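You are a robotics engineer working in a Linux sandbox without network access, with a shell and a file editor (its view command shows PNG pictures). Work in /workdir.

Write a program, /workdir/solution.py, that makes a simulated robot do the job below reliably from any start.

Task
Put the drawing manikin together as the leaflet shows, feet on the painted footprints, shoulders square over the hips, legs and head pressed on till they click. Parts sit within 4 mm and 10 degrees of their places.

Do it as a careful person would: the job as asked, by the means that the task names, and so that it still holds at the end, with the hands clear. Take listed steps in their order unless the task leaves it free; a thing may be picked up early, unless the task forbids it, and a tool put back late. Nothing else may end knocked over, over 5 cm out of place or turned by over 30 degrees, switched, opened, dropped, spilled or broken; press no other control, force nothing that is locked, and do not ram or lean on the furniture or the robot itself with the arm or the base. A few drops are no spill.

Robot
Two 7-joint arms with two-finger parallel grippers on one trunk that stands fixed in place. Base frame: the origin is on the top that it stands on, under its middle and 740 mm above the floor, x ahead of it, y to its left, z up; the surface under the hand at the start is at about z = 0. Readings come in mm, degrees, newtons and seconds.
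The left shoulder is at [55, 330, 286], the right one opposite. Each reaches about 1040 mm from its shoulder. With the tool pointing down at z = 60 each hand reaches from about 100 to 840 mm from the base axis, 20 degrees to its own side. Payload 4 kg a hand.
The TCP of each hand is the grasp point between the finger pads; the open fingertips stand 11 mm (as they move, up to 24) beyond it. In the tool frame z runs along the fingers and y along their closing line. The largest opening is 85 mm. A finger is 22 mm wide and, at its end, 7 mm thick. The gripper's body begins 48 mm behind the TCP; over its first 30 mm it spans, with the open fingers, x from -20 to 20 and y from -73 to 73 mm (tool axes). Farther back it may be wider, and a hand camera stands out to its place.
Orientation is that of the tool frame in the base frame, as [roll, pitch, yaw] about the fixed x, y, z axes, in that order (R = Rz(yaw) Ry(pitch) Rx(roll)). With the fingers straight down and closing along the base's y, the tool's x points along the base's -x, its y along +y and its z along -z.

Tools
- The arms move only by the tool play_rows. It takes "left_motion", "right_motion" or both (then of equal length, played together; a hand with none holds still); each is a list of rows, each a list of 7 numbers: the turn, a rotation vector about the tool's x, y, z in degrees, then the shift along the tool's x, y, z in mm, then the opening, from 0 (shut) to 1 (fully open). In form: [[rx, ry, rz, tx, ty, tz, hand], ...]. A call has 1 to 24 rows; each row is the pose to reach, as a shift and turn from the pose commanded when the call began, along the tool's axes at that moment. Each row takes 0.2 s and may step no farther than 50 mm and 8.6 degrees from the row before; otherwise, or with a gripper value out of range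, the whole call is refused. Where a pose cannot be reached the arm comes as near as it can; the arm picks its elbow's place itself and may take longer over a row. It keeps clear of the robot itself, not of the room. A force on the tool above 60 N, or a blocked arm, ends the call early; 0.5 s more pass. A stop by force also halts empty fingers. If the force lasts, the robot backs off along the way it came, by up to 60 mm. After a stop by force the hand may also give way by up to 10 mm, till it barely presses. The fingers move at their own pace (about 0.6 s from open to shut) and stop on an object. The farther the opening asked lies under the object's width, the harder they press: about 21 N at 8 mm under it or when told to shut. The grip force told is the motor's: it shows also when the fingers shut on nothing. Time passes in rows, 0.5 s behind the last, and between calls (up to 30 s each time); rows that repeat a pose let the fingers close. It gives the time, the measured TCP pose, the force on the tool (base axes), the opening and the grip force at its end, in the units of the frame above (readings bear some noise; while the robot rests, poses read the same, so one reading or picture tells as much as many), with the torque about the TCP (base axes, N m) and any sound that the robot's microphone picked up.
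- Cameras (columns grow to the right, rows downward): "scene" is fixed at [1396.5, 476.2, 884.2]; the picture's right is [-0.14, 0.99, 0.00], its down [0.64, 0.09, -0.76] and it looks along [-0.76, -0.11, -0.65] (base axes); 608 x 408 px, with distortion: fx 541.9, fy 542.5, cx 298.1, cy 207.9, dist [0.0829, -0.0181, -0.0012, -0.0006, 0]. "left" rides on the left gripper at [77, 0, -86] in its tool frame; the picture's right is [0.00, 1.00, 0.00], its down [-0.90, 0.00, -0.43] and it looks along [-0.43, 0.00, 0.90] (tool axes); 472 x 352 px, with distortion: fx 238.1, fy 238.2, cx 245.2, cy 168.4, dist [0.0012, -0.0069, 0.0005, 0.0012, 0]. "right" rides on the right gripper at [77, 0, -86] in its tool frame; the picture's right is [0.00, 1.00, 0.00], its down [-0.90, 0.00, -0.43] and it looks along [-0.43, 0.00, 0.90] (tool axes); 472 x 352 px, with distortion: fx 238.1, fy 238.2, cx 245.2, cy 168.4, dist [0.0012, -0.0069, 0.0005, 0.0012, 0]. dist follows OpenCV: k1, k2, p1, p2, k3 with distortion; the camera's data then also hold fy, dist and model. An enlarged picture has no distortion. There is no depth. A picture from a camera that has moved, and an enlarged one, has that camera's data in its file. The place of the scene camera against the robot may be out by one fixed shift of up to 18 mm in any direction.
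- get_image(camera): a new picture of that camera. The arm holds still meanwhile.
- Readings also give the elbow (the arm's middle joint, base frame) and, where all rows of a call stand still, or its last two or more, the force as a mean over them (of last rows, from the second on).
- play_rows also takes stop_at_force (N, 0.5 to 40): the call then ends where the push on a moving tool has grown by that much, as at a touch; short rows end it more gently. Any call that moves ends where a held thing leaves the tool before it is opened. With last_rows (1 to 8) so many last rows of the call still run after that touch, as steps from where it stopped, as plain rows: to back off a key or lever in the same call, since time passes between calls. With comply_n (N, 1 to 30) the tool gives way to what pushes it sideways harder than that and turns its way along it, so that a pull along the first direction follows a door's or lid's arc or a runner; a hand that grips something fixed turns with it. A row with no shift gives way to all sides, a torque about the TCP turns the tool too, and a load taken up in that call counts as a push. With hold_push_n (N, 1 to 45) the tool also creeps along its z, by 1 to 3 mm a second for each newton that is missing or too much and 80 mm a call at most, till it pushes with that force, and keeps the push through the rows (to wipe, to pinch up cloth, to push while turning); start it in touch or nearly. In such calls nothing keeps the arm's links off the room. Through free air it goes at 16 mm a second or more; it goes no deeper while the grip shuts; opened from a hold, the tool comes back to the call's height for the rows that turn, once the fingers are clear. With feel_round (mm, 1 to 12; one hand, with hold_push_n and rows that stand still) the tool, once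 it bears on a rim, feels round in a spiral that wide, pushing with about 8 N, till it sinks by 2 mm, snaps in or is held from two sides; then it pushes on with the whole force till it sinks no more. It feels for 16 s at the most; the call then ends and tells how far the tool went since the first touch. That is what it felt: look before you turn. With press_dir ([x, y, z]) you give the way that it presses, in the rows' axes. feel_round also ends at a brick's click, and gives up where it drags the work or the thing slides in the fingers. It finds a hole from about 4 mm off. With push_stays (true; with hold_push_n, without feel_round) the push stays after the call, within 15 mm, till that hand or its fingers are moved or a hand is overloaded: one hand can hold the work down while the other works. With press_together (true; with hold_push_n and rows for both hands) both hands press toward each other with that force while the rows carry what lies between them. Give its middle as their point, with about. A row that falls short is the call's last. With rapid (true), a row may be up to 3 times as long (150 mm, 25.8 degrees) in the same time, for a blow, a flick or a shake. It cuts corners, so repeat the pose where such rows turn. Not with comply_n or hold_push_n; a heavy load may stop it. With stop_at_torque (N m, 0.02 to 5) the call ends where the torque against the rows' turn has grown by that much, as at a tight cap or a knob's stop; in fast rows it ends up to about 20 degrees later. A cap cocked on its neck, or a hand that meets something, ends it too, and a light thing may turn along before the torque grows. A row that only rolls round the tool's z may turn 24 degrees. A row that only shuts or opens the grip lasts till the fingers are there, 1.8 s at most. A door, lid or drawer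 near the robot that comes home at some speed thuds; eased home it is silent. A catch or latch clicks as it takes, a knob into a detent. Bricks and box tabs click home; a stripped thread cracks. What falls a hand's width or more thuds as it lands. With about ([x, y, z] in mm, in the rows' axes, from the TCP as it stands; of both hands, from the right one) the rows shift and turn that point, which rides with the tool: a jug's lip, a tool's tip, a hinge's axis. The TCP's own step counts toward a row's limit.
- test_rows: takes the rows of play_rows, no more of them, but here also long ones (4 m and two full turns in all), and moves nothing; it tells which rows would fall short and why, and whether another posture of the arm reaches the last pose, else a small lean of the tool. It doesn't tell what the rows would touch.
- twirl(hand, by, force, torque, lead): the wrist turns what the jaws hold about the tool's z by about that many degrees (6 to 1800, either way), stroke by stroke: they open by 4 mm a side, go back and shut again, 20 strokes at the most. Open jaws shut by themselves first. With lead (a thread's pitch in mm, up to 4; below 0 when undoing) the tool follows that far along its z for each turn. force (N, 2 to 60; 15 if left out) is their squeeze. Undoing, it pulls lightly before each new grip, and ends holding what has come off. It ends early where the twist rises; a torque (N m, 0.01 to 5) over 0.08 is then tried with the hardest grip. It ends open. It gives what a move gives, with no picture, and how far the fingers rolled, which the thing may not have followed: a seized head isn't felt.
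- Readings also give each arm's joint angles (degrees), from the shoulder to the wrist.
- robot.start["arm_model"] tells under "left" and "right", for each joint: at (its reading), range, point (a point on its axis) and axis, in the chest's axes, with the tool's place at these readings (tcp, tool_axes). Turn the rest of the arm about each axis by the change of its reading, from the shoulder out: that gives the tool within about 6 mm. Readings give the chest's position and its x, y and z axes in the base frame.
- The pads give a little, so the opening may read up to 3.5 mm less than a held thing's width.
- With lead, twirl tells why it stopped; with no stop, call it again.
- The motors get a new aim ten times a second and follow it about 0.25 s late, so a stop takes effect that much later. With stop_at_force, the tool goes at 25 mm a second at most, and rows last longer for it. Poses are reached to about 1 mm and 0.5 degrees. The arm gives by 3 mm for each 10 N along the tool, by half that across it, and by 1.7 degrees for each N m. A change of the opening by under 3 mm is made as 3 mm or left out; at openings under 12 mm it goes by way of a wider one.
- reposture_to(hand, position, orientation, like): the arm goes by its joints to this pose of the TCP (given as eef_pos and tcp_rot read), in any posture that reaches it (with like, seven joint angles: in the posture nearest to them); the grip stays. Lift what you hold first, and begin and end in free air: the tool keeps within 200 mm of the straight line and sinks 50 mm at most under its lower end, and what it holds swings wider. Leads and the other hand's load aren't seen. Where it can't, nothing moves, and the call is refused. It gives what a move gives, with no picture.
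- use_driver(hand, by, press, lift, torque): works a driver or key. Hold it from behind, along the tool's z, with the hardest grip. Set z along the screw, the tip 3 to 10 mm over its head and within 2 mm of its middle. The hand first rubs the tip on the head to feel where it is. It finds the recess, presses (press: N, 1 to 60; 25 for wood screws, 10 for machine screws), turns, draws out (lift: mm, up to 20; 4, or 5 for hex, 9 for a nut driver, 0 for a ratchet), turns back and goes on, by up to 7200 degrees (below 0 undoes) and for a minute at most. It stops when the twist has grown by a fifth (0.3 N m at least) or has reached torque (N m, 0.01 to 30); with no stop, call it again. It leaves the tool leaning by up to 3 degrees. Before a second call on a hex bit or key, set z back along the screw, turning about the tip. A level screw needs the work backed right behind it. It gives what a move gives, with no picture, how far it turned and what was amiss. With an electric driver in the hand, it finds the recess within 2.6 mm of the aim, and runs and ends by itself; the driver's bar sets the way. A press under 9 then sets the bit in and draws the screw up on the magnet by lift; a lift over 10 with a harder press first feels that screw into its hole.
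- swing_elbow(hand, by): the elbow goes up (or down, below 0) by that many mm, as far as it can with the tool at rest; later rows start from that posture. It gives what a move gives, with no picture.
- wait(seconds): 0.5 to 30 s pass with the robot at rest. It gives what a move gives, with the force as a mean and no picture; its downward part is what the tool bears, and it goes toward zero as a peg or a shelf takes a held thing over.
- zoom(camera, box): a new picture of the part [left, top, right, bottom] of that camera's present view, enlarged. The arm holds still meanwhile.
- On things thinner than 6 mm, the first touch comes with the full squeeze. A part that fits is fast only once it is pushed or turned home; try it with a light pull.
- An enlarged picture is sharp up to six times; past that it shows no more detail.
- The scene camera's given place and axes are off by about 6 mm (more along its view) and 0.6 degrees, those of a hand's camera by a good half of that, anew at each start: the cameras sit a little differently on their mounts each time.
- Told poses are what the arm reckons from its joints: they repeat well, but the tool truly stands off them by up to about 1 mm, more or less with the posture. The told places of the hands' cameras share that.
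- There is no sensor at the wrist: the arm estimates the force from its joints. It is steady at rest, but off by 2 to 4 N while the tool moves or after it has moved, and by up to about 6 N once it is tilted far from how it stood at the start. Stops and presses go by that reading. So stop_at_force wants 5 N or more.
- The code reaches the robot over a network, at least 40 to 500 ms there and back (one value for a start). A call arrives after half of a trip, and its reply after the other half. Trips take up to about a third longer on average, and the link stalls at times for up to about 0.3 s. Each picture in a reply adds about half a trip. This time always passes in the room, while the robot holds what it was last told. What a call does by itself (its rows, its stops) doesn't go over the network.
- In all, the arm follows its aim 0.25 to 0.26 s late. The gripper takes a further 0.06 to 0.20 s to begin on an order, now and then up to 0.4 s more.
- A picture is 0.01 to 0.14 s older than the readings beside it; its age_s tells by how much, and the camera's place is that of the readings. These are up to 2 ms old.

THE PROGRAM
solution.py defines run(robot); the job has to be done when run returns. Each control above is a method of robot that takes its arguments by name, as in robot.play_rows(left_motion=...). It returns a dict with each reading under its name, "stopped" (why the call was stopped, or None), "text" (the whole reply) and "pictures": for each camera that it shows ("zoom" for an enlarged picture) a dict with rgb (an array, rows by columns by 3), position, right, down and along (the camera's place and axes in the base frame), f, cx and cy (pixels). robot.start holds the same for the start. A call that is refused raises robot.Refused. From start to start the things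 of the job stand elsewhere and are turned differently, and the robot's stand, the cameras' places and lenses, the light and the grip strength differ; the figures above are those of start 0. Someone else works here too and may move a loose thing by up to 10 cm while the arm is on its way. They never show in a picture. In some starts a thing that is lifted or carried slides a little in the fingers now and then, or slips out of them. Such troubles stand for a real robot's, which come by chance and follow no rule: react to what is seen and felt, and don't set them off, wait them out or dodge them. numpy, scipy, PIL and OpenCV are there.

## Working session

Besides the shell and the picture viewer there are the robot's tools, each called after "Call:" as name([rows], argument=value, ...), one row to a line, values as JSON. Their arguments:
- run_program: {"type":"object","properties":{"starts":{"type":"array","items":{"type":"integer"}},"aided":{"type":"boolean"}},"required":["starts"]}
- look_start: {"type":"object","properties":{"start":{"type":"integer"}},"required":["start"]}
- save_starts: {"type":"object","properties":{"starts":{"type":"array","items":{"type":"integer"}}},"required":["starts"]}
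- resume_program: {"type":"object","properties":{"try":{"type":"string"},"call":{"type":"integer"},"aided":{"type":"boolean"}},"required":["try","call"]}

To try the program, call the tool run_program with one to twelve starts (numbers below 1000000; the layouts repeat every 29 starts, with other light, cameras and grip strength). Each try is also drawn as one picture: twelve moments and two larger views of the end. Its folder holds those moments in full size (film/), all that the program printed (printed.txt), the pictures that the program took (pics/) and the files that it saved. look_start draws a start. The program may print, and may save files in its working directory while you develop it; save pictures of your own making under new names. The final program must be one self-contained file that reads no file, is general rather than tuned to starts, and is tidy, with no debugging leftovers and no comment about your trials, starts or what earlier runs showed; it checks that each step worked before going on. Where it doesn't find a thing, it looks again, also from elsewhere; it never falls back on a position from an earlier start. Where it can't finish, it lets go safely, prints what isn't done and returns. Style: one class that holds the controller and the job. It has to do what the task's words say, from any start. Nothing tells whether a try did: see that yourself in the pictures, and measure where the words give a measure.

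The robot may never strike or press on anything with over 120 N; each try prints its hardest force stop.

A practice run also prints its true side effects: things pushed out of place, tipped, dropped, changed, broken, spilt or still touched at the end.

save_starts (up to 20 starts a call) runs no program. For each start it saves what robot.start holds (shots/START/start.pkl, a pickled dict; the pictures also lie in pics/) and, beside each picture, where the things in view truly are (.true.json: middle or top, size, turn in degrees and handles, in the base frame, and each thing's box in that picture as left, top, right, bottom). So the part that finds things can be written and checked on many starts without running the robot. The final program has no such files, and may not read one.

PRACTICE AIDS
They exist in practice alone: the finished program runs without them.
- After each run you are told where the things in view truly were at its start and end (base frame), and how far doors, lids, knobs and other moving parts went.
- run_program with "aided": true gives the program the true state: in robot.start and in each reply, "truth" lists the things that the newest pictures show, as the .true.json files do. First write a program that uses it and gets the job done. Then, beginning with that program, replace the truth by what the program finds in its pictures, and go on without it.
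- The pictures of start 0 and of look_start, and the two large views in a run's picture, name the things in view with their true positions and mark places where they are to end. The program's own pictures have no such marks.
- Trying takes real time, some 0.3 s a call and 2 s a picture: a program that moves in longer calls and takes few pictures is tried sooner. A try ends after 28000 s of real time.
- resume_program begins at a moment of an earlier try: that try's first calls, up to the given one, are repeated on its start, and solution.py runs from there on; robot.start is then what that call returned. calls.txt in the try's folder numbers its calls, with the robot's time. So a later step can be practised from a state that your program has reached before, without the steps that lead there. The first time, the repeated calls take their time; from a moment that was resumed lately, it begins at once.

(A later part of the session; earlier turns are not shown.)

Call:
run_program(starts=[178,179,180,183,188,189])

```text
start 178: the program ran to its end; ended at 741 s after 356 calls; force stops 0; side effects: none; picture: runs/032_start178/film.png
truly, at the start (base frame, mm): manikin hips middle [416.0, -437.0, 41.0], turned -85.0 degrees; waist ball middle [487.0, -156.0, 20.0], turned 92.0 degrees; manikin chest middle [564.0, -410.0, 47.0], turned 132.0 degrees; manikin arm middle [168.0, -158.0, 81.0], turned -45.0 degrees; manikin arm middle [125.0, -115.0, 81.0], turned 135.0 degrees; manikin neck middle [23.0, -129.0, 6.0], turned -90.0 degrees; manikin leg middle [558.0, -254.0, 80.0], turned 164.0 degrees; manikin leg middle [586.0, -537.0, 80.0], turned 126.0 degrees; manikin head middle [395.0, -41.0, 18.0], turned -84.0 degrees; leaflet middle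 [262.0, -553.0, 133.0], turned 128.0 degrees; weighted plinth middle [359.0, -278.0, 26.0], turned 135.0 degrees; manikin work board middle [380.0, -257.0, 68.0], turned 135.0 degrees
truly, at the end (base frame, mm): manikin hips middle [358.0, -279.0, 189.0], turned -44.0 degrees; waist ball middle [358.0, -279.0, 198.0], turned 173.0 degrees; manikin chest middle [359.0, -279.0, 244.0], turned 135.0 degrees; manikin arm middle [380.0, -301.0, 204.0], turned -45.0 degrees; manikin arm middle [337.0, -257.0, 204.0], turned 135.0 degrees; manikin neck middle [359.0, -279.0, 264.0], turned -26.0 degrees; manikin leg middle [355.0, -262.0, 100.0], turned 136.0 degrees; manikin leg middle [375.0, -282.0, 100.0], turned 137.0 degrees; manikin head middle [358.0, -279.0, 288.0], turned -36.0 degrees; weighted plinth middle [358.0, -279.0, 26.0], turned 136.0 degrees; manikin work board middle [380.0, -257.0, 68.0], turned 135.0 degrees
Trying again: the neck has left the fingers.
Trying again: the neck can't be brought to its place.
The manikin is put together.
clock 741.3

start 179: the program ran to its end; ended at 670 s after 288 calls; force stops 0; side effects: none; picture: runs/032_start179/film.png
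truly, at the start (base frame, mm): manikin hips middle [735.0, -576.0, 41.0], turned 137.0 degrees; waist ball middle [486.0, -544.0, 20.0], turned 101.0 degrees; manikin chest middle [456.0, -146.0, 47.0], turned 55.0 degrees; manikin arm middle [239.0, -229.0, 81.0], turned -45.0 degrees; manikin arm middle [195.0, -185.0, 81.0], turned 135.0 degrees; manikin neck middle [328.0, -296.0, 16.0], turned 46.0 degrees; manikin leg middle [481.0, -443.0, 80.0], turned -4.0 degrees; manikin leg middle [580.0, -501.0, 80.0], turned 169.0 degrees; manikin head middle [236.0, -324.0, 28.0], turned -44.0 degrees; leaflet middle [308.0, -604.0, 133.0], turned 140.0 degrees; weighted plinth middle [429.0, -348.0, 26.0], turned 135.0 degrees; manikin work board middle [451.0, -327.0, 68.0], turned 135.0 degrees
truly, at the end (base frame, mm): manikin hips middle [430.0, -349.0, 189.0], turned 135.0 degrees; waist ball middle [430.0, -349.0, 198.0], turned 36.0 degrees; manikin chest middle [430.0, -349.0, 244.0], turned -46.0 degrees; manikin arm middle [451.0, -371.0, 204.0], turned -46.0 degrees; manikin arm middle [410.0, -326.0, 204.0], turned 134.0 degrees; manikin neck middle [430.0, -349.0, 264.0], turned 137.0 degrees; manikin leg middle [427.0, -332.0, 100.0], turned 135.0 degrees; manikin leg middle [446.0, -352.0, 100.0], turned 136.0 degrees; manikin head middle [430.0, -349.0, 288.0], turned -1.0 degrees; manikin work board middle [451.0, -327.0, 68.0], turned 135.0 degrees; weighted plinth middle [430.0, -349.0, 26.0], turned 135.0 degrees
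Trying again: the arm finds no way there.
Trying again: the hand can't get at the head.
The manikin is put together.
clock 669.8

start 180: the program ran to its end; ended at 515 s after 252 calls; force stops 0; side effects: none; picture: runs/032_start180/film.png
truly, at the start (base frame, mm): manikin hips middle [387.0, -447.0, 41.0], turned -19.0 degrees; waist ball middle [721.0, -327.0, 10.0], turned -12.0 degrees; manikin chest middle [521.0, -484.0, 47.0], turned -122.0 degrees; manikin arm middle [239.0, -229.0, 81.0], turned -45.0 degrees; manikin arm middle [195.0, -185.0, 81.0], turned 135.0 degrees; manikin neck middle [287.0, -344.0, 16.0], turned -85.0 degrees; manikin leg middle [462.0, -527.0, 80.0], turned 13.0 degrees; manikin leg middle [594.0, -448.0, 80.0], turned -168.0 degrees; manikin head middle [289.0, -196.0, 28.0], turned -169.0 degrees; leaflet middle [305.0, -612.0, 133.0], turned 138.0 degrees; weighted plinth middle [429.0, -348.0, 26.0], turned 135.0 degrees; manikin work board middle [451.0, -327.0, 68.0], turned 135.0 degrees
truly, at the end (base frame, mm): manikin hips middle [429.0, -349.0, 189.0], turned -45.0 degrees; waist ball middle [430.0, -349.0, 198.0], turned 27.0 degrees; manikin chest middle [430.0, -349.0, 244.0], turned -45.0 degrees; manikin arm middle [451.0, -370.0, 204.0], turned -45.0 degrees; manikin arm middle [408.0, -327.0, 204.0], turned 135.0 degrees; manikin neck middle [429.0, -349.0, 264.0], turned -100.0 degrees; manikin leg middle [427.0, -332.0, 100.0], turned 135.0 degrees; manikin leg middle [446.0, -351.0, 100.0], turned 136.0 degrees; manikin head middle [430.0, -349.0, 288.0], turned 140.0 degrees; manikin work board middle [451.0, -327.0, 68.0], turned 135.0 degrees; weighted plinth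 middle [429.0, -348.0, 26.0], turned 135.0 degrees
The manikin is put together.
clock 514.5

start 183: the program ran to its end; ended at 697 s after 316 calls; force stops 0; side effects: none; picture: runs/032_start183/film.png
truly, at the start (base frame, mm): manikin hips middle [718.0, -396.0, 41.0], turned 9.0 degrees; waist ball middle [547.0, -451.0, 20.0], turned -4.0 degrees; manikin chest middle [351.0, -113.0, 47.0], turned -7.0 degrees; manikin arm middle [239.0, -229.0, 81.0], turned -45.0 degrees; manikin arm middle [195.0, -185.0, 81.0], turned 135.0 degrees; manikin neck middle [569.0, -330.0, 16.0], turned -137.0 degrees; manikin leg middle [625.0, -328.0, 80.0], turned 124.0 degrees; manikin leg middle [592.0, -529.0, 80.0], turned 146.0 degrees; manikin head middle [98.0, -179.0, 28.0], turned 29.0 degrees; weighted plinth middle [429.0, -349.0, 26.0], turned 135.0 degrees; manikin work board middle [450.0, -327.0, 68.0], turned 135.0 degrees; leaflet middle [311.0, -612.0, 133.0], turned 130.0 degrees
truly, at the end (base frame, mm): manikin hips middle [430.0, -347.0, 189.0], turned -43.0 degrees; waist ball middle [430.0, -347.0, 198.0], turned 39.0 degrees; manikin chest middle [429.0, -347.0, 244.0], turned -45.0 degrees; manikin arm middle [451.0, -369.0, 204.0], turned -45.0 degrees; manikin arm middle [408.0, -325.0, 204.0], turned 135.0 degrees; manikin neck middle [429.0, -347.0, 264.0], turned -93.0 degrees; manikin leg middle [426.0, -330.0, 100.0], turned 137.0 degrees; manikin leg middle [447.0, -350.0, 100.0], turned 137.0 degrees; manikin head middle [430.0, -347.0, 288.0], turned 141.0 degrees; leaflet middle [311.0, -612.0, 133.0], turned 130.0 degrees; weighted plinth middle [430.0, -347.0, 26.0], turned 136.0 degrees;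 manikin work board middle [450.0, -327.0, 68.0], turned 135.0 degrees
Trying again: the arm finds no way there.
Trying again: the arm finds no way there.
Trying again: the arm finds no way there.
The manikin is put together.
clock 697.3

start 188: the program ran to its end; ended at 576 s after 271 calls; force stops 0; side effects: none; picture: runs/032_start188/film.png
truly, at the start (base frame, mm): manikin hips middle [630.0, -650.0, 41.0], turned 116.0 degrees; waist ball middle [684.0, -418.0, 20.0], turned -85.0 degrees; manikin chest middle [586.0, -260.0, 47.0], turned 7.0 degrees; manikin arm middle [239.0, -229.0, 81.0], turned -45.0 degrees; manikin arm middle [195.0, -185.0, 81.0], turned 135.0 degrees; manikin neck middle [593.0, -347.0, 16.0], turned -55.0 degrees; manikin leg middle [756.0, -536.0, 80.0], turned -142.0 degrees; manikin leg middle [608.0, -525.0, 80.0], turned -16.0 degrees; manikin head middle [453.0, -101.0, 18.0], turned 32.0 degrees; leaflet middle [256.0, -563.0, 133.0], turned 135.0 degrees; weighted plinth middle [429.0, -348.0, 26.0], turned 135.0 degrees; manikin work board middle [451.0, -327.0, 68.0], turned 135.0 degrees
truly, at the end (base frame, mm): manikin hips middle [430.0, -348.0, 189.0], turned 135.0 degrees; waist ball middle [430.0, -348.0, 198.0], turned -129.0 degrees; manikin chest middle [430.0, -348.0, 244.0], turned -43.0 degrees; manikin arm middle [452.0, -369.0, 204.0], turned -43.0 degrees; manikin arm middle [408.0, -327.0, 204.0], turned 137.0 degrees; manikin neck middle [430.0, -348.0, 264.0], turned -9.0 degrees; manikin leg middle [446.0, -352.0, 100.0], turned 134.0 degrees; manikin leg middle [426.0, -332.0, 100.0], turned 135.0 degrees; manikin head middle [430.0, -348.0, 288.0], turned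 -12.0 degrees; manikin work board middle [451.0, -327.0, 68.0], turned 135.0 degrees; weighted plinth middle [429.0, -348.0, 26.0], turned 135.0 degrees
The manikin is put together.
clock 576.1

start 189: the program ran to its end; ended at 563 s after 268 calls; force stops 0; side effects: none; picture: runs/032_start189/film.png
truly, at the start (base frame, mm): manikin hips middle [282.0, 350.0, 41.0], turned 141.0 degrees; waist ball middle [323.0, 12.0, 20.0], turned -134.0 degrees; manikin chest middle [547.0, 237.0, 47.0], turned 71.0 degrees; manikin arm middle [549.0, 539.0, 81.0], turned -135.0 degrees; manikin arm middle [592.0, 583.0, 81.0], turned 45.0 degrees; manikin neck middle [531.0, 429.0, 16.0], turned 27.0 degrees; manikin leg middle [461.0, 170.0, 80.0], turned 177.0 degrees; manikin leg middle [199.0, 62.0, 80.0], turned 118.0 degrees; manikin head middle [593.0, 479.0, 28.0], turned 94.0 degrees; leaflet middle [251.0, 570.0, 133.0], turned 38.0 degrees; weighted plinth middle [429.0, 349.0, 26.0], turned 45.0 degrees; manikin work board middle [450.0, 327.0, 68.0], turned 45.0 degrees
truly, at the end (base frame, mm): manikin hips middle [430.0, 349.0, 189.0], turned -135.0 degrees; waist ball middle [430.0, 349.0, 198.0], turned -95.0 degrees; manikin chest middle [430.0, 349.0, 244.0], turned 45.0 degrees; manikin arm middle [452.0, 371.0, 204.0], turned 45.0 degrees; manikin arm middle [408.0, 327.0, 204.0], turned -135.0 degrees; manikin neck middle [430.0, 349.0, 264.0], turned -103.0 degrees; manikin leg middle [446.0, 352.0, 100.0], turned 46.0 degrees; manikin leg middle [426.0, 332.0, 100.0], turned 45.0 degrees; manikin head middle [430.0, 349.0, 288.0], turned -170.0 degrees; weighted plinth middle [429.0, 349.0, 26.0], turned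 45.0 degrees; manikin work board middle [450.0, 327.0, 68.0], turned 45.0 degrees; leaflet middle [251.0, 570.0, 133.0], turned 38.0 degrees
The manikin is put together.
clock 562.8
```

```bash
cd /workdir; for d in runs/032_*; do echo $d snaps $(grep -c snap $d/detail.txt) $(grep "fit locate_board" $d/detail.txt | awk '{print $NF}' | tr '\n' ' '); grep -E "heard" $d/detail.txt | grep -v snap | cut -c1-250; done; grep -n -B14 -A3 "has left" runs/032_start178/detail.txt | cut -c1-230
```

```text
runs/032_start178 snaps 3
 565.7 repo r 0  [-197.9 -139.8  164.5] q [-88 -23 118 123  26  50 127] F [-0.3 -0.4  1.8] w 0.0 24.4 ['heard: thud', 'stopped (right hand): the held thing left the tool; the commanded pose is now the measured one']
runs/032_start179 snaps 3
runs/032_start180 snaps 3
runs/032_start183 snaps 3
runs/032_start188 snaps 3
runs/032_start189 snaps 3
275- 531.3 repo r 0  [ -93.6 -237.3  223.4] q [-88 -30  89 124  25  84 130] F [-0.8  0.   2. ] w 26.0 0.0 
276- 533.9 repo r 0  [ -33.4 -201.8  250.1] q [-67 -36  98 127  31 102 165] F [-0.9 -0.7  0.6] w 26.0 0.0 
277- 535.7 play r 6  [ -34.1 -202.3   87.5] q [-50 -59 122 135  51  82 146] F [0.8 0.7 1.7] w 26.0 0.1 
278- 536.7 play r 2  [ -34.1 -202.2   87.5] q [-50 -58 122 135  51  82 146] F [0.8 0.7 1.6] w 28.9 0.1 
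279-       identify 117 [344. 163.   6.] ['neck'] -> ('neck', array([343.8, 163.8,   6.4]), [0.04, 0.0, 1.0], 1.22) 1.1
280-       fit confirm 118 ['neck'] [ 0.  -0.1  0.1] [0.  0.  0.2] 0.89
281-===== grip neck 72 ('cost', 238, 'width', 15, 'at', array([-10.9,  -6.3,  24.3]), 'z', array([ 0.6,  0.4, -0.7]), 'y', array([ 0.5, -0.9,  0. ]), 'tilt', 47) 1.4
282- 541.4 play r 3  [ -37.  -154.5   72.1] q [-53 -56 131 133  57  79 156] F [ 0.9 -0.7  0.4] w 28.9 0.1 
283-       fit confirm 119 ['neck'] [ 0.   0.2 -0.4] [-0.   0.   0.2] 0.89
284- 545.3 play r 15 {'stop_at_force': 9} [   8.5 -134.9   24. ] q [-54 -62 142 139  70  70 150] F [ 0.5 -1.3  2.6] w 28.9 0.0 
285- 546.5 play r 1  [   9.5 -135.3   24.6] q [-54 -62 142 139  70  70 150] F [ 0.4 -1.   6. ] w 15.2 30.2 
286- 551.0 play r 20 {'stop_at_force': 7} [   9.3 -135.3   60. ] q [-52 -52 144 140  64  68 158] F [ 0.1 -0.8  1.1] w 15.2 29.9 
287- 562.1 play r 4  [   9.5 -135.   129.9] q [-62 -42 129 139  54  78 167] F [ 0.8 -1.1 -0.4] w 15.2 30.0 
288- 565.7 repo r 0  [-197.9 -139.8  164.5] q [-88 -23 118 123  26  50 127] F [-0.3 -0.4  1.8] w 0.0 24.4 ['heard: thud', 'stopped (right hand): the held thing left the tool; the commanded pose is now the measured one']
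289:Trying again: the neck has left the fingers.
290- 575.0 play r 4  [-197.8 -140.1  249.6] q [-102  -13  106  113   14   64  140] F [ 0.6 -1.1  0.2] w 0.0 24.1 
291- 577.0 repo r 0  [-151.4 -210.4  222.1] q [-112  -24   79  125   23   66  116] F [ 0.2 -0.7 -0.6] w 0.0 24.0 
292- 578.8 repo r 0  [-101.  -241.6  211.6] q [-121  -33   56  136   29   67   96] F [-0.9  0.   0.2] w 0.0 24.5 
```

Call:
run_program(starts=[191,193,194,195,196,197,198,199,200,201,202])

```text
start 191: the program ran to its end; ended at 591 s after 270 calls; force stops 0; side effects: none; picture: runs/033_start191/film.png
truly, at the start (base frame, mm): manikin hips middle [202.0, 226.0, 41.0], turned 103.0 degrees; waist ball middle [240.0, -22.0, 10.0], turned -79.0 degrees; manikin chest middle [581.0, 296.0, 47.0], turned 95.0 degrees; manikin arm middle [549.0, 539.0, 81.0], turned -135.0 degrees; manikin arm middle [592.0, 583.0, 81.0], turned 45.0 degrees; manikin neck middle [474.0, 217.0, 16.0], turned -75.0 degrees; manikin leg middle [157.0, 128.0, 80.0], turned 30.0 degrees; manikin leg middle [348.0, 271.0, 80.0], turned 174.0 degrees; manikin head middle [720.0, 387.0, 28.0], turned 173.0 degrees; weighted plinth middle [429.0, 349.0, 26.0], turned 45.0 degrees; manikin work board middle [450.0, 327.0, 68.0], turned 45.0 degrees; leaflet middle [315.0, 598.0, 133.0], turned 41.0 degrees
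truly, at the end (base frame, mm): manikin hips middle [429.0, 349.0, 189.0], turned 45.0 degrees; waist ball middle [429.0, 348.0, 198.0], turned -27.0 degrees; manikin chest middle [429.0, 349.0, 244.0], turned 46.0 degrees; manikin arm middle [451.0, 371.0, 204.0], turned 46.0 degrees; manikin arm middle [408.0, 327.0, 204.0], turned -134.0 degrees; manikin neck middle [430.0, 349.0, 264.0], turned -119.0 degrees; manikin leg middle [426.0, 332.0, 100.0], turned 45.0 degrees; manikin leg middle [446.0, 352.0, 100.0], turned 45.0 degrees; manikin head middle [429.0, 349.0, 288.0], turned 99.0 degrees; weighted plinth middle [429.0, 349.0, 26.0], turned 45.0 degrees; manikin work board middle [450.0, 328.0, 68.0], turned 45.0 degrees
Trying again: the arm finds no way there.
The manikin is put together.
clock 590.5

start 193: the program ran to its end; ended at 645 s after 287 calls; force stops 0; side effects: none; picture: runs/033_start193/film.png
truly, at the start (base frame, mm): manikin hips middle [756.0, -437.0, 41.0], turned 91.0 degrees; waist ball middle [589.0, -446.0, 20.0], turned -3.0 degrees; manikin chest middle [274.0, -187.0, 47.0], turned 136.0 degrees; manikin arm middle [239.0, -229.0, 81.0], turned -45.0 degrees; manikin arm middle [195.0, -185.0, 81.0], turned 135.0 degrees; manikin neck middle [523.0, -269.0, 16.0], turned 131.0 degrees; manikin leg middle [485.0, -436.0, 80.0], turned 109.0 degrees; manikin leg middle [648.0, -539.0, 80.0], turned 94.0 degrees; manikin head middle [131.0, -197.0, 28.0], turned -137.0 degrees; weighted plinth middle [429.0, -348.0, 26.0], turned 135.0 degrees; manikin work board middle [451.0, -327.0, 68.0], turned 135.0 degrees; leaflet middle [282.0, -601.0, 133.0], turned 146.0 degrees
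truly, at the end (base frame, mm): manikin hips middle [430.0, -348.0, 189.0], turned 135.0 degrees; waist ball middle [430.0, -349.0, 198.0], turned -41.0 degrees; manikin chest middle [430.0, -349.0, 244.0], turned 136.0 degrees; manikin arm middle [452.0, -370.0, 204.0], turned -44.0 degrees; manikin arm middle [408.0, -327.0, 204.0], turned 136.0 degrees; manikin neck middle [430.0, -348.0, 264.0], turned 124.0 degrees; manikin leg middle [427.0, -332.0, 100.0], turned 135.0 degrees; manikin leg middle [446.0, -351.0, 100.0], turned 136.0 degrees; manikin head middle [430.0, -349.0, 288.0], turned -35.0 degrees; leaflet middle [282.0, -601.0, 133.0], turned 146.0 degrees; weighted plinth middle [430.0, -348.0, 26.0], turned 135.0 degrees; manikin work board middle [451.0, -327.0, 68.0], turned 135.0 degrees
The manikin is put together.
clock 645.3

start 194: the program ran to its end; ended at 594 s after 282 calls; force stops 0; side effects: none; picture: runs/033_start194/film.png
truly, at the start (base frame, mm): manikin hips middle [746.0, -378.0, 35.0], turned -72.0 degrees; waist ball middle [584.0, -336.0, 20.0], turned -70.0 degrees; manikin chest middle [288.0, -312.0, 47.0], turned 64.0 degrees; manikin arm middle [239.0, -229.0, 81.0], turned -45.0 degrees; manikin arm middle [195.0, -185.0, 81.0], turned 135.0 degrees; manikin neck middle [163.0, -144.0, 16.0], turned -179.0 degrees; manikin leg middle [762.0, -537.0, 80.0], turned -127.0 degrees; manikin leg middle [711.0, -486.0, 80.0], turned -173.0 degrees; manikin head middle [331.0, -170.0, 28.0], turned 46.0 degrees; weighted plinth middle [429.0, -348.0, 26.0], turned 135.0 degrees; manikin work board middle [451.0, -327.0, 68.0], turned 135.0 degrees; leaflet middle [310.0, -580.0, 133.0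], turned 139.0 degrees
truly, at the end (base frame, mm): manikin hips middle [430.0, -349.0, 189.0], turned 135.0 degrees; waist ball middle [430.0, -349.0, 198.0], turned 62.0 degrees; manikin chest middle [430.0, -349.0, 244.0], turned -45.0 degrees; manikin arm middle [452.0, -370.0, 204.0], turned -45.0 degrees; manikin arm middle [408.0, -327.0, 204.0], turned 135.0 degrees; manikin neck middle [430.0, -349.0, 264.0], turned -137.0 degrees; manikin leg middle [426.0, -332.0, 100.0], turned 134.0 degrees; manikin leg middle [446.0, -351.0, 100.0], turned 135.0 degrees; manikin head middle [430.0, -349.0, 288.0], turned 34.0 degrees; weighted plinth middle [429.0, -348.0, 26.0], turned 135.0 degrees; leaflet middle [310.0, -580.0, 133.0], turned 139.0 degrees; manikin work board middle [451.0, -327.0, 68.0], turned 135.0 degrees
Trying again: the arm finds no way there.
The manikin is put together.
clock 594.1

start 195: the program ran to its end; ended at 715 s after 347 calls; force stops 0; side effects: none; picture: runs/033_start195/film.png
truly, at the start (base frame, mm): manikin hips middle [230.0, 146.0, 41.0], turned 23.0 degrees; waist ball middle [316.0, 284.0, 20.0], turned 165.0 degrees; manikin chest middle [563.0, 283.0, 47.0], turned -18.0 degrees; manikin arm middle [549.0, 539.0, 81.0], turned -135.0 degrees; manikin arm middle [592.0, 583.0, 81.0], turned 45.0 degrees; manikin neck middle [651.0, 299.0, 6.0], turned 79.0 degrees; manikin leg middle [366.0, 14.0, 70.0], turned -32.0 degrees; manikin leg middle [381.0, 231.0, 80.0], turned 141.0 degrees; manikin head middle [674.0, 572.0, 28.0], turned 115.0 degrees; leaflet middle [233.0, 562.0, 133.0], turned 40.0 degrees; weighted plinth middle [429.0, 349.0, 26.0], turned 45.0 degrees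; manikin work board middle [450.0, 327.0, 68.0], turned 45.0 degrees
truly, at the end (base frame, mm): manikin hips middle [429.0, 349.0, 189.0], turned 45.0 degrees; waist ball middle [429.0, 349.0, 198.0], turned 118.0 degrees; manikin chest middle [429.0, 349.0, 245.0], turned 46.0 degrees; manikin arm middle [408.0, 327.0, 204.0], turned -134.0 degrees; manikin arm middle [610.0, 414.0, 16.0], turned -105.0 degrees; manikin neck middle [651.0, 299.0, 6.0], turned 79.0 degrees; manikin leg middle [426.0, 332.0, 100.0], turned 44.0 degrees; manikin leg middle [446.0, 352.0, 100.0], turned 46.0 degrees; manikin head middle [674.0, 572.0, 28.0], turned 115.0 degrees; manikin work board middle [450.0, 327.0, 68.0], turned 45.0 degrees; weighted plinth middle [429.0, 349.0, 26.0], turned 45.0 degrees
Trying again: the arm has not stayed on its seat.
Giving up: too many attempts have failed. Not done: arm put on, neck put on, head put on.
clock 715.0

start 196: the program ran to its end; ended at 500 s after 251 calls; force stops 0; side effects: none; picture: runs/033_start196/film.png
truly, at the start (base frame, mm): manikin hips middle [244.0, 128.0, 41.0], turned -89.0 degrees; waist ball middle [342.0, 240.0, 20.0], turned 65.0 degrees; manikin chest middle [513.0, 422.0, 47.0], turned -103.0 degrees; manikin arm middle [549.0, 539.0, 81.0], turned -135.0 degrees; manikin arm middle [592.0, 583.0, 81.0], turned 45.0 degrees; manikin neck middle [639.0, 358.0, 16.0], turned -137.0 degrees; manikin leg middle [150.0, 233.0, 80.0], turned 152.0 degrees; manikin leg middle [262.0, -17.0, 80.0], turned -12.0 degrees; manikin head middle [573.0, 364.0, 28.0], turned -164.0 degrees; leaflet middle [282.0, 542.0, 133.0], turned 43.0 degrees; weighted plinth middle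 [429.0, 349.0, 26.0], turned 45.0 degrees; manikin work board middle [450.0, 327.0, 68.0], turned 45.0 degrees
truly, at the end (base frame, mm): manikin hips middle [429.0, 348.0, 189.0], turned -135.0 degrees; waist ball middle [429.0, 348.0, 198.0], turned 30.0 degrees; manikin chest middle [429.0, 348.0, 244.0], turned -136.0 degrees; manikin arm middle [407.0, 327.0, 204.0], turned -136.0 degrees; manikin arm middle [451.0, 370.0, 204.0], turned 44.0 degrees; manikin neck middle [429.0, 348.0, 264.0], turned -121.0 degrees; manikin leg middle [446.0, 351.0, 100.0], turned 45.0 degrees; manikin leg middle [426.0, 332.0, 100.0], turned 45.0 degrees; manikin head middle [429.0, 348.0, 288.0], turned 141.0 degrees; manikin work board middle [450.0, 327.0, 68.0], turned 45.0 degrees; weighted plinth middle [429.0, 348.0, 26.0], turned 45.0 degrees
The manikin is put together.
clock 499.5

start 197: the program ran to its end; ended at 741 s after 303 calls; force stops 0; side effects: none; picture: runs/033_start197/film.png
truly, at the start (base frame, mm): manikin hips middle [339.0, 208.0, 41.0], turned 48.0 degrees; waist ball middle [378.0, 98.0, 20.0], turned -114.0 degrees; manikin chest middle [262.0, 185.0, 47.0], turned -53.0 degrees; manikin arm middle [549.0, 539.0, 81.0], turned -135.0 degrees; manikin arm middle [592.0, 583.0, 81.0], turned 45.0 degrees; manikin neck middle [627.0, 562.0, 16.0], turned 119.0 degrees; manikin leg middle [201.0, -68.0, 10.0], turned 49.0 degrees; manikin leg middle [172.0, 90.0, 80.0], turned -85.0 degrees; manikin head middle [592.0, 236.0, 18.0], turned -152.0 degrees; weighted plinth middle [429.0, 349.0, 26.0], turned 45.0 degrees; manikin work board middle [450.0, 327.0, 68.0], turned 45.0 degrees; leaflet middle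 [276.0, 587.0, 133.0], turned 36.0 degrees
truly, at the end (base frame, mm): manikin hips middle [429.0, 349.0, 189.0], turned 45.0 degrees; waist ball middle [430.0, 349.0, 198.0], turned -62.0 degrees; manikin chest middle [430.0, 349.0, 244.0], turned -135.0 degrees; manikin arm middle [451.0, 370.0, 204.0], turned 45.0 degrees; manikin arm middle [408.0, 327.0, 204.0], turned -135.0 degrees; manikin neck middle [430.0, 349.0, 264.0], turned -159.0 degrees; manikin leg middle [426.0, 332.0, 100.0], turned 45.0 degrees; manikin leg middle [446.0, 352.0, 100.0], turned 46.0 degrees; manikin head middle [430.0, 349.0, 288.0], turned 154.0 degrees; leaflet middle [276.0, 587.0, 133.0], turned 36.0 degrees; weighted plinth middle [429.0, 349.0, 26.0], turned 45.0 degrees; manikin work board middle [450.0, 327.0, 68.0], turned 45.0 degrees
The manikin is put together.
clock 741.3

start 198: the program ran to its end; ended at 98 s after 29 calls; force stops 0; side effects: none; picture: runs/033_start198/film.png
truly, at the start (base frame, mm): manikin hips middle [788.0, -454.0, 41.0], turned -76.0 degrees; waist ball middle [492.0, -161.0, 20.0], turned -45.0 degrees; manikin chest middle [339.0, -292.0, 47.0], turned 79.0 degrees; manikin arm middle [239.0, -229.0, 81.0], turned -45.0 degrees; manikin arm middle [195.0, -185.0, 81.0], turned 135.0 degrees; manikin neck middle [145.0, -183.0, 16.0], turned 56.0 degrees; manikin leg middle [817.0, -342.0, 9.0], turned 46.0 degrees; manikin leg middle [632.0, -682.0, 80.0], turned 47.0 degrees; manikin head middle [212.0, -48.0, 28.0], turned -45.0 degrees; leaflet middle [256.0, -522.0, 133.0], turned 135.0 degrees; weighted plinth middle [429.0, -348.0, 26.0], turned 135.0 degrees; manikin work board middle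 [451.0, -327.0, 68.0], turned 135.0 degrees
truly, at the end (base frame, mm): manikin hips middle [788.0, -454.0, 41.0], turned -76.0 degrees; waist ball middle [492.0, -161.0, 20.0], turned -45.0 degrees; manikin chest middle [339.0, -292.0, 47.0], turned 79.0 degrees; manikin leg middle [817.0, -342.0, 9.0], turned 46.0 degrees; manikin leg middle [632.0, -682.0, 80.0], turned 47.0 degrees; weighted plinth middle [429.0, -348.0, 26.0], turned 135.0 degrees; leaflet middle [256.0, -522.0, 133.0], turned 135.0 degrees; manikin work board middle [451.0, -327.0, 68.0], turned 135.0 degrees
Trying again: the arm finds no way there.
Trying again: the hand has no room to take the leg.
Trying again: the arm finds no way there.
Trying again: the arm finds no way there.
Trying again: the hand has no room to take the leg.
Trying again: the arm finds no way there.
Trying again: the arm finds no way there.
Trying again: the hand has no room to take the leg.
Trying again: enough.
Giving up: the arm is caught on something. Not done: leg put on, leg put on, hips put on, ball put on, chest p
clock 76.0

start 199: the program ran to its end; ended at 625 s after 299 calls; force stops 0; side effects: none; picture: runs/033_start199/film.png
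truly, at the start (base frame, mm): manikin hips middle [401.0, -469.0, 41.0], turned 94.0 degrees; waist ball middle [490.0, -199.0, 20.0], turned 140.0 degrees; manikin chest middle [563.0, -584.0, 47.0], turned 112.0 degrees; manikin arm middle [239.0, -229.0, 81.0], turned -45.0 degrees; manikin arm middle [195.0, -185.0, 81.0], turned 135.0 degrees; manikin neck middle [392.0, -69.0, 16.0], turned -109.0 degrees; manikin leg middle [778.0, -328.0, 10.0], turned -134.0 degrees; manikin leg middle [711.0, -560.0, 80.0], turned 25.0 degrees; manikin head middle [153.0, -241.0, 28.0], turned -113.0 degrees; leaflet middle [267.0, -585.0, 133.0], turned 132.0 degrees; weighted plinth middle [429.0, -349.0, 26.0], turned 135.0 degrees; manikin work board middle [450.0, -327.0, 68.0], turned 135.0 degrees
truly, at the end (base frame, mm): manikin hips middle [429.0, -349.0, 189.0], turned 135.0 degrees; waist ball middle [429.0, -349.0, 198.0], turned -175.0 degrees; manikin chest middle [430.0, -349.0, 244.0], turned 135.0 degrees; manikin arm middle [451.0, -370.0, 204.0], turned -45.0 degrees; manikin arm middle [408.0, -327.0, 204.0], turned 135.0 degrees; manikin neck middle [430.0, -349.0, 264.0], turned -90.0 degrees; manikin leg middle [426.0, -332.0, 100.0], turned 134.0 degrees; manikin leg middle [446.0, -352.0, 100.0], turned 135.0 degrees; manikin head middle [429.0, -349.0, 288.0], turned -132.0 degrees; weighted plinth middle [429.0, -349.0, 26.0], turned 135.0 degrees; manikin work board middle [450.0, -327.0, 68.0], turned 135.0 degrees; leaflet middle [267.0, -585.0, 133.0], turned 132.0 degrees
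Trying again: the seat of the leg is not where it was.
Trying again: the hand can't get at the head.
Trying again: the hand can't get at the head.
The manikin is put together.
clock 624.6

start 200: the program ran to its end; ended at 615 s after 292 calls; force stops 0; side effects: none; picture: runs/033_start200/film.png
truly, at the start (base frame, mm): manikin hips middle [716.0, -564.0, 41.0], turned -172.0 degrees; waist ball middle [464.0, -450.0, 20.0], turned -49.0 degrees; manikin chest middle [668.0, -349.0, 47.0], turned -98.0 degrees; manikin arm middle [239.0, -229.0, 81.0], turned -45.0 degrees; manikin arm middle [195.0, -185.0, 81.0], turned 135.0 degrees; manikin neck middle [549.0, -199.0, 6.0], turned 87.0 degrees; manikin leg middle [605.0, -459.0, 80.0], turned 155.0 degrees; manikin leg middle [665.0, -650.0, 80.0], turned 119.0 degrees; manikin head middle [328.0, -98.0, 28.0], turned 55.0 degrees; weighted plinth middle [429.0, -349.0, 26.0], turned 135.0 degrees; manikin work board middle [450.0, -327.0, 68.0], turned 135.0 degrees; leaflet middle [228.0, -560.0, 133.0], turned 129.0 degrees
truly, at the end (base frame, mm): manikin hips middle [429.0, -349.0, 189.0], turned 135.0 degrees; waist ball middle [429.0, -349.0, 198.0], turned -95.0 degrees; manikin chest middle [430.0, -349.0, 244.0], turned -44.0 degrees; manikin arm middle [452.0, -370.0, 204.0], turned -44.0 degrees; manikin arm middle [408.0, -327.0, 204.0], turned 136.0 degrees; manikin neck middle [430.0, -348.0, 264.0], turned -17.0 degrees; manikin leg middle [426.0, -332.0, 100.0], turned 136.0 degrees; manikin leg middle [446.0, -352.0, 100.0], turned 135.0 degrees; manikin head middle [430.0, -349.0, 288.0], turned 42.0 degrees; manikin work board middle [450.0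, -327.0, 68.0], turned 135.0 degrees; weighted plinth middle [429.0, -349.0, 26.0], turned 135.0 degrees
The manikin is put together.
clock 615.3

start 201: the program ran to its end; ended at 623 s after 254 calls; force stops 0; side effects: none; picture: runs/033_start201/film.png
truly, at the start (base frame, mm): manikin hips middle [637.0, -565.0, 41.0], turned 116.0 degrees; waist ball middle [448.0, -143.0, 20.0], turned 88.0 degrees; manikin chest middle [612.0, -382.0, 47.0], turned -96.0 degrees; manikin arm middle [239.0, -229.0, 81.0], turned -45.0 degrees; manikin arm middle [195.0, -185.0, 81.0], turned 135.0 degrees; manikin neck middle [336.0, -292.0, 16.0], turned -98.0 degrees; manikin leg middle [561.0, -640.0, 80.0], turned -4.0 degrees; manikin leg middle [698.0, -447.0, 80.0], turned -3.0 degrees; manikin head middle [305.0, -6.0, 28.0], turned 67.0 degrees; weighted plinth middle [429.0, -349.0, 26.0], turned 135.0 degrees; manikin work board middle [450.0, -327.0, 68.0], turned 135.0 degrees; leaflet middle [257.0, -569.0, 133.0], turned 146.0 degrees
truly, at the end (base frame, mm): manikin hips middle [430.0, -349.0, 189.0], turned 135.0 degrees; waist ball middle [429.0, -349.0, 198.0], turned 139.0 degrees; manikin chest middle [430.0, -349.0, 244.0], turned -44.0 degrees; manikin arm middle [452.0, -370.0, 204.0], turned -44.0 degrees; manikin arm middle [408.0, -327.0, 204.0], turned 136.0 degrees; manikin neck middle [430.0, -349.0, 264.0], turned -108.0 degrees; manikin leg middle [446.0, -352.0, 100.0], turned 135.0 degrees; manikin leg middle [427.0, -332.0, 100.0], turned 133.0 degrees; manikin head middle [430.0, -349.0, 288.0], turned 4.0 degrees; leaflet middle [257.0, -569.0, 133.0], turned 146.0 degrees; weighted plinth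 middle [429.0, -349.0, 26.0], turned 135.0 degrees; manikin work board middle [450.0, -327.0, 68.0], turned 135.0 degrees
The manikin is put together.
clock 622.9

start 202: the program ran to its end; ended at 875 s after 377 calls; force stops 0; side effects: none; picture: runs/033_start202/film.png
truly, at the start (base frame, mm): manikin hips middle [274.0, 228.0, 41.0], turned -32.0 degrees; waist ball middle [313.0, 165.0, 20.0], turned 30.0 degrees; manikin chest middle [568.0, 253.0, 47.0], turned 156.0 degrees; manikin arm middle [549.0, 539.0, 81.0], turned -135.0 degrees; manikin arm middle [592.0, 583.0, 81.0], turned 45.0 degrees; manikin neck middle [473.0, 547.0, 16.0], turned -23.0 degrees; manikin leg middle [157.0, 245.0, 80.0], turned -53.0 degrees; manikin leg middle [397.0, 191.0, 80.0], turned 67.0 degrees; manikin head middle [710.0, 448.0, 28.0], turned -44.0 degrees; leaflet middle [278.0, 536.0, 133.0], turned 45.0 degrees; weighted plinth middle [429.0, 349.0, 26.0], turned 45.0 degrees; manikin work board middle [450.0, 327.0, 68.0], turned 45.0 degrees
truly, at the end (base frame, mm): manikin hips middle [430.0, 349.0, 189.0], turned 46.0 degrees; waist ball middle [430.0, 349.0, 198.0], turned -16.0 degrees; manikin chest middle [430.0, 349.0, 245.0], turned -136.0 degrees; manikin arm middle [408.0, 328.0, 204.0], turned -136.0 degrees; manikin arm middle [593.0, 343.0, 23.0], turned -75.0 degrees; manikin neck middle [473.0, 547.0, 16.0], turned -23.0 degrees; manikin leg middle [447.0, 352.0, 100.0], turned 45.0 degrees; manikin leg middle [427.0, 332.0, 100.0], turned 44.0 degrees; manikin head middle [710.0, 449.0, 28.0], turned -44.0 degrees; manikin work board middle [450.0, 328.0, 68.0], turned 45.0 degrees; weighted plinth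 middle [430.0, 349.0, 26.0], turned 45.0 degrees; leaflet middle [278.0, 536.0, 133.0], turned 45.0 degrees
Trying again: the arm has not stayed on its seat.
Trying again: the arm is turned otherwise than it seemed.
Trying again: the hand met something on its way to the arm.
Giving up: too many attempts have failed. Not done: arm put on, neck put on, head put on.
clock 875.0
```

```bash
cd /workdir; for s in 195 202; do echo == $s; n=$(grep -n "not stayed" runs/033_start$s/detail.txt | head -1 | cut -d: -f1); m=$(head -$n runs/033_start$s/detail.txt | grep -n "===== grip arm" | tail -1 | cut -d: -f1); sed -n "$m,$((m+27))p" runs/033_start$s/detail.txt | cut -c1-215; done
```

```text
== 195
===== grip arm 2 ('cost', 91, 'width', 18.8, 'at', array([22.,  0.,  6.]), 'z', array([ 0.3, -0. , -1. ]), 'y', array([-0., -1.,  0.]), 'tilt', 12) 6.4
 294.9 play l 3  [589.3 579.6 208.7] q [-170  -53 -103   78  -55   75   18] F [0.9 1.  1.5] w 32.4 0.1 
       fit confirm 75 ['arm'] [-0.   0.2  0.5] [-0. -0.  0.] 0.74
 300.5 play l 14 {'stop_at_force': 9} [600.2 590.2 139.9] q [-172  -59 -107   80  -60   70   20] F [2.  0.8 3. ] w 32.4 0.0 
 301.6 play l 1  [600.4 590.5 140.2] q [-172  -59 -107   80  -60   70   20] F [1.8 1.  2.9] w 18.5 28.6 
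 306.2 play l 20 {'stop_at_force': 7} [600.4 590.2 176. ] q [-172  -57 -105   77  -58   74   19] F [ 3.4 -0.5 -0.4] w 18.5 29.1 
 315.4 play l 8  [610.9 591.4 179. ] q [-169  -57 -104   78  -58   70   18] F [2.2 0.5 0.9] w 18.5 29.0 
 317.3 repo l 0  [532.7 655.  432.3] q [-157  -45  -78   76  -42   69   12] F [2.8 0.6 0.4] w 18.5 28.3 
 319.6 repo l 0  [467.9 386.7 439.8] q [-129  -39  -67   77  -40  100    4] F [2.  3.2 1. ] w 18.5 29.1 
 321.2 play l 5  [467.2 386.7 316.4] q [-126  -46  -70   98  -46   84   11] F [2.9 0.7 2.6] w 18.5 29.2 
       fit measure_hold 76 ['arm'] [ 0.4  0.1 -0.1] [ 0.2  0.4 -0.4] 0.63
       fit measure_hold 76 ['arm'] [ 0.3  0.1 -0. ] [ 0.3  0.6 -0.4] 0.64
       fit measure_hold 76 ['arm'] [-1.5  0.1  1.2] [  0.3 -35.5  -0.2] 0.86
       fit measure_seat 77 ['chest'] [ 0.2  0.3 -0.1] [-0.  -0.   0.1] 0.99
 331.7 play l 11  [445.7 414.6 325.1] q [-128  -42  -71   98  -41   83   19] F [ 4.  -0.7 -0.2] w 18.5 29.1 
 334.4 repo l 0  [371.4 453.7 307.4] q [-114  -34  -79  107  -11   66  -19] F [ 2.3 -0.8  0.7] w 18.5 29.0 
 336.9 repo l 0  [390.5 471.4 315. ] q [-101  -28  -85  116   16   48  -54] F [1.6 0.8 1.8] w 18.5 28.5 
 339.6 repo l 0  [463.5 383.4 302.4] q [-86 -19 -92 126  45  30 -91] F [1.8 2.9 0.7] w 18.5 28.8 
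       fit measure_hold 78 ['arm'] [ 1.3  0.1 -0.9] [-0.2  0.9  0.5] 0.84
       fit measure_seat 79 ['chest'] [-1.2 -0.4 -1.2] [-0.1 -0.3 -0.7] 0.88
       fit measure_seat 79 ['chest'] [-0.1 -0.   0. ] [-0.  -0.   0.2] 0.89
 343.9 play l 7 {'stop_at_force': 8} [454.4 373.8 277.3] q [-88 -23 -94 130  44  24 -94] F [4.6 1.6 3.1] w 18.5 28.3 
 346.1 play l 8 {'stop_at_force': 7} [453.7 373.6 262.6] q [-91 -26 -96 131  44  20 -95] F [3.1 0.3 1.5] w 18.5 28.9 
 347.5 play l 1  [453.9 372.5 262.3] q [-91 -26 -96 131  44  21 -95] F [2.5 0.7 1. ] w 25.9 0.0 ['heard: thud']
 348.9 play l 4  [424.  343.1 298.1] q [-70 -20 -87 128  43  37 -98] F [3.4 0.5 0.3] w 25.9 0.0 
       fit measure_seat 80 ['chest'] [-0.2  0.3  0.2] [ 0.  -0.   0.7] 0.82
       fit inspect 80 ['arm'] [0.  0.  2.3] [ 0.  -0.2  2.6] 0.13
       fit inspect 80 ['arm'] [-0.   0.  -0.9] [-0.   0.  -0.1] 0.13
== 202
===== grip arm 2 ('cost', 88, 'width', 18.8, 'at', array([22.,  0.,  6.]), 'z', array([ 0.3, -0. , -1. ]), 'y', array([-0., -1.,  0.]), 'tilt', 11) 11.2
 371.4 play l 3  [589.6 579.9 209.2] q [-169  -60  -92   77  -65   84   23] F [-0.7  0.1  0.1] w 32.5 0.1 
       fit confirm 80 ['arm'] [-0.1  0.  -0.2] [-0.1  0.   0.1] 0.73
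 377.8 play l 16 {'stop_at_force': 9} [598.8 590.  139.7] q [-171  -66  -96   79  -69   79   25] F [-1.3  1.4  0. ] w 32.5 0.0 
 379.1 play l 1  [599.  589.8 140.2] q [-171  -65  -96   79  -69   79   25] F [-1.   1.2  0.4] w 18.4 22.5 
 383.7 play l 20 {'stop_at_force': 7} [598.9 589.8 175.8] q [-171  -63  -95   76  -67   82   23] F [-1.9 -0.1 -1.2] w 18.4 21.8 
 395.8 play l 16  [627.  597.5 191.6] q [-164  -65  -89   81  -70   72   22] F [-2.3  0.1 -0.2] w 18.4 21.8 
 398.2 repo l 0  [466.4 385.8 439.7] q [-130  -40  -65   76  -41  102    5] F [-0.9  1.  -1. ] w 18.4 21.9 
 399.9 play l 5  [466.7 386.4 315. ] q [-127  -48  -69   98  -47   86   12] F [-1.   0.3 -0.2] w 18.4 21.7 
       fit measure_hold 81 ['arm'] [ 0.3  0.1 -0. ] [ 0.7  0.7 -0.1] 0.58
       fit measure_hold 81 ['arm'] [ 0.4  0.1 -0.1] [ 1.   0.4 -2. ] 0.63
       fit measure_hold 81 ['arm'] [ 0.5  0.1 -0.5] [ -0.2 -34.   -2.9] 0.9
       fit measure_seat 82 ['chest'] [-1.1  0.3  0.1] [-0.  -0.1  0.3] 0.99
 411.9 play l 12  [496.2 364.8 321. ] q [-129  -50  -70   92  -50   90    1] F [-1.7  0.7 -0.5] w 18.4 22.1 
 414.6 repo l 0  [518.3 394.6 363.6] q [-109  -38  -75  101  -31   55  -32] F [-1.8  0.4 -1.1] w 18.4 21.8 
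 417.2 repo l 0  [583.1 328.  428.6] q [-90 -29 -79 109 -14  20 -62] F [-2.3  0.5 -1.3] w 18.4 21.5 
 419.3 repo l 0  [515.7 353.2 339.8] q [-88 -24 -85 117  11  25 -72] F [-2.5 -0.2 -1.3] w 18.4 22.0 
 421.5 repo l 0  [461.4 381.4 297.6] q [-87 -20 -91 126  38  29 -82] F [-2.7 -0.3 -1.3] w 18.4 21.8 
 422.5 play l 2  [461.5 382.  298.8] q [-87 -20 -91 125  38  30 -82] F [-2.1 -0.6 -1.2] w 18.4 21.3 
       fit measure_hold 83 ['arm'] [ 0.5 -0.  -0.5] [-0.1 -0.2 -0.3] 0.8
       fit measure_seat 84 ['chest'] [ 0.5 -0.   0.6] [-0.  -0.  -0.1] 0.73
       fit measure_seat 84 ['chest'] [ 0. -0.  0.] [-0. -0.  0.] 0.73
 427.5 play l 7 {'stop_at_force': 8} [455.2 372.8 277.1] q [-89 -24 -93 128  37  25 -84] F [0.  1.1 2.6] w 18.4 21.9 
 429.9 play l 9 {'stop_at_force': 7} [451.7 372.9 259.8] q [-91 -26 -95 130  36  21 -85] F [-2.1  0.6 -1.4] w 18.4 21.2 
 431.2 play l 1  [451.8 372.8 259.9] q [-91 -26 -95 130  36  21 -85] F [-2.1  0.5 -1.2] w 25.3 0.1 ['heard: thud']
 432.7 play l 4  [422.9 344.4 296.1] q [-71 -22 -84 128  36  35 -87] F [-1.4  0.  -1.5] w 25.3 0.2 
       fit measure_seat 85 ['chest'] [ 1.1 -0.6 -0.6] [ 0. -0. -2.] 0.86
       fit inspect 85 ['arm'] [-0.   0.1 -0.4] [0.3 0.1 4.4] 0.18
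```

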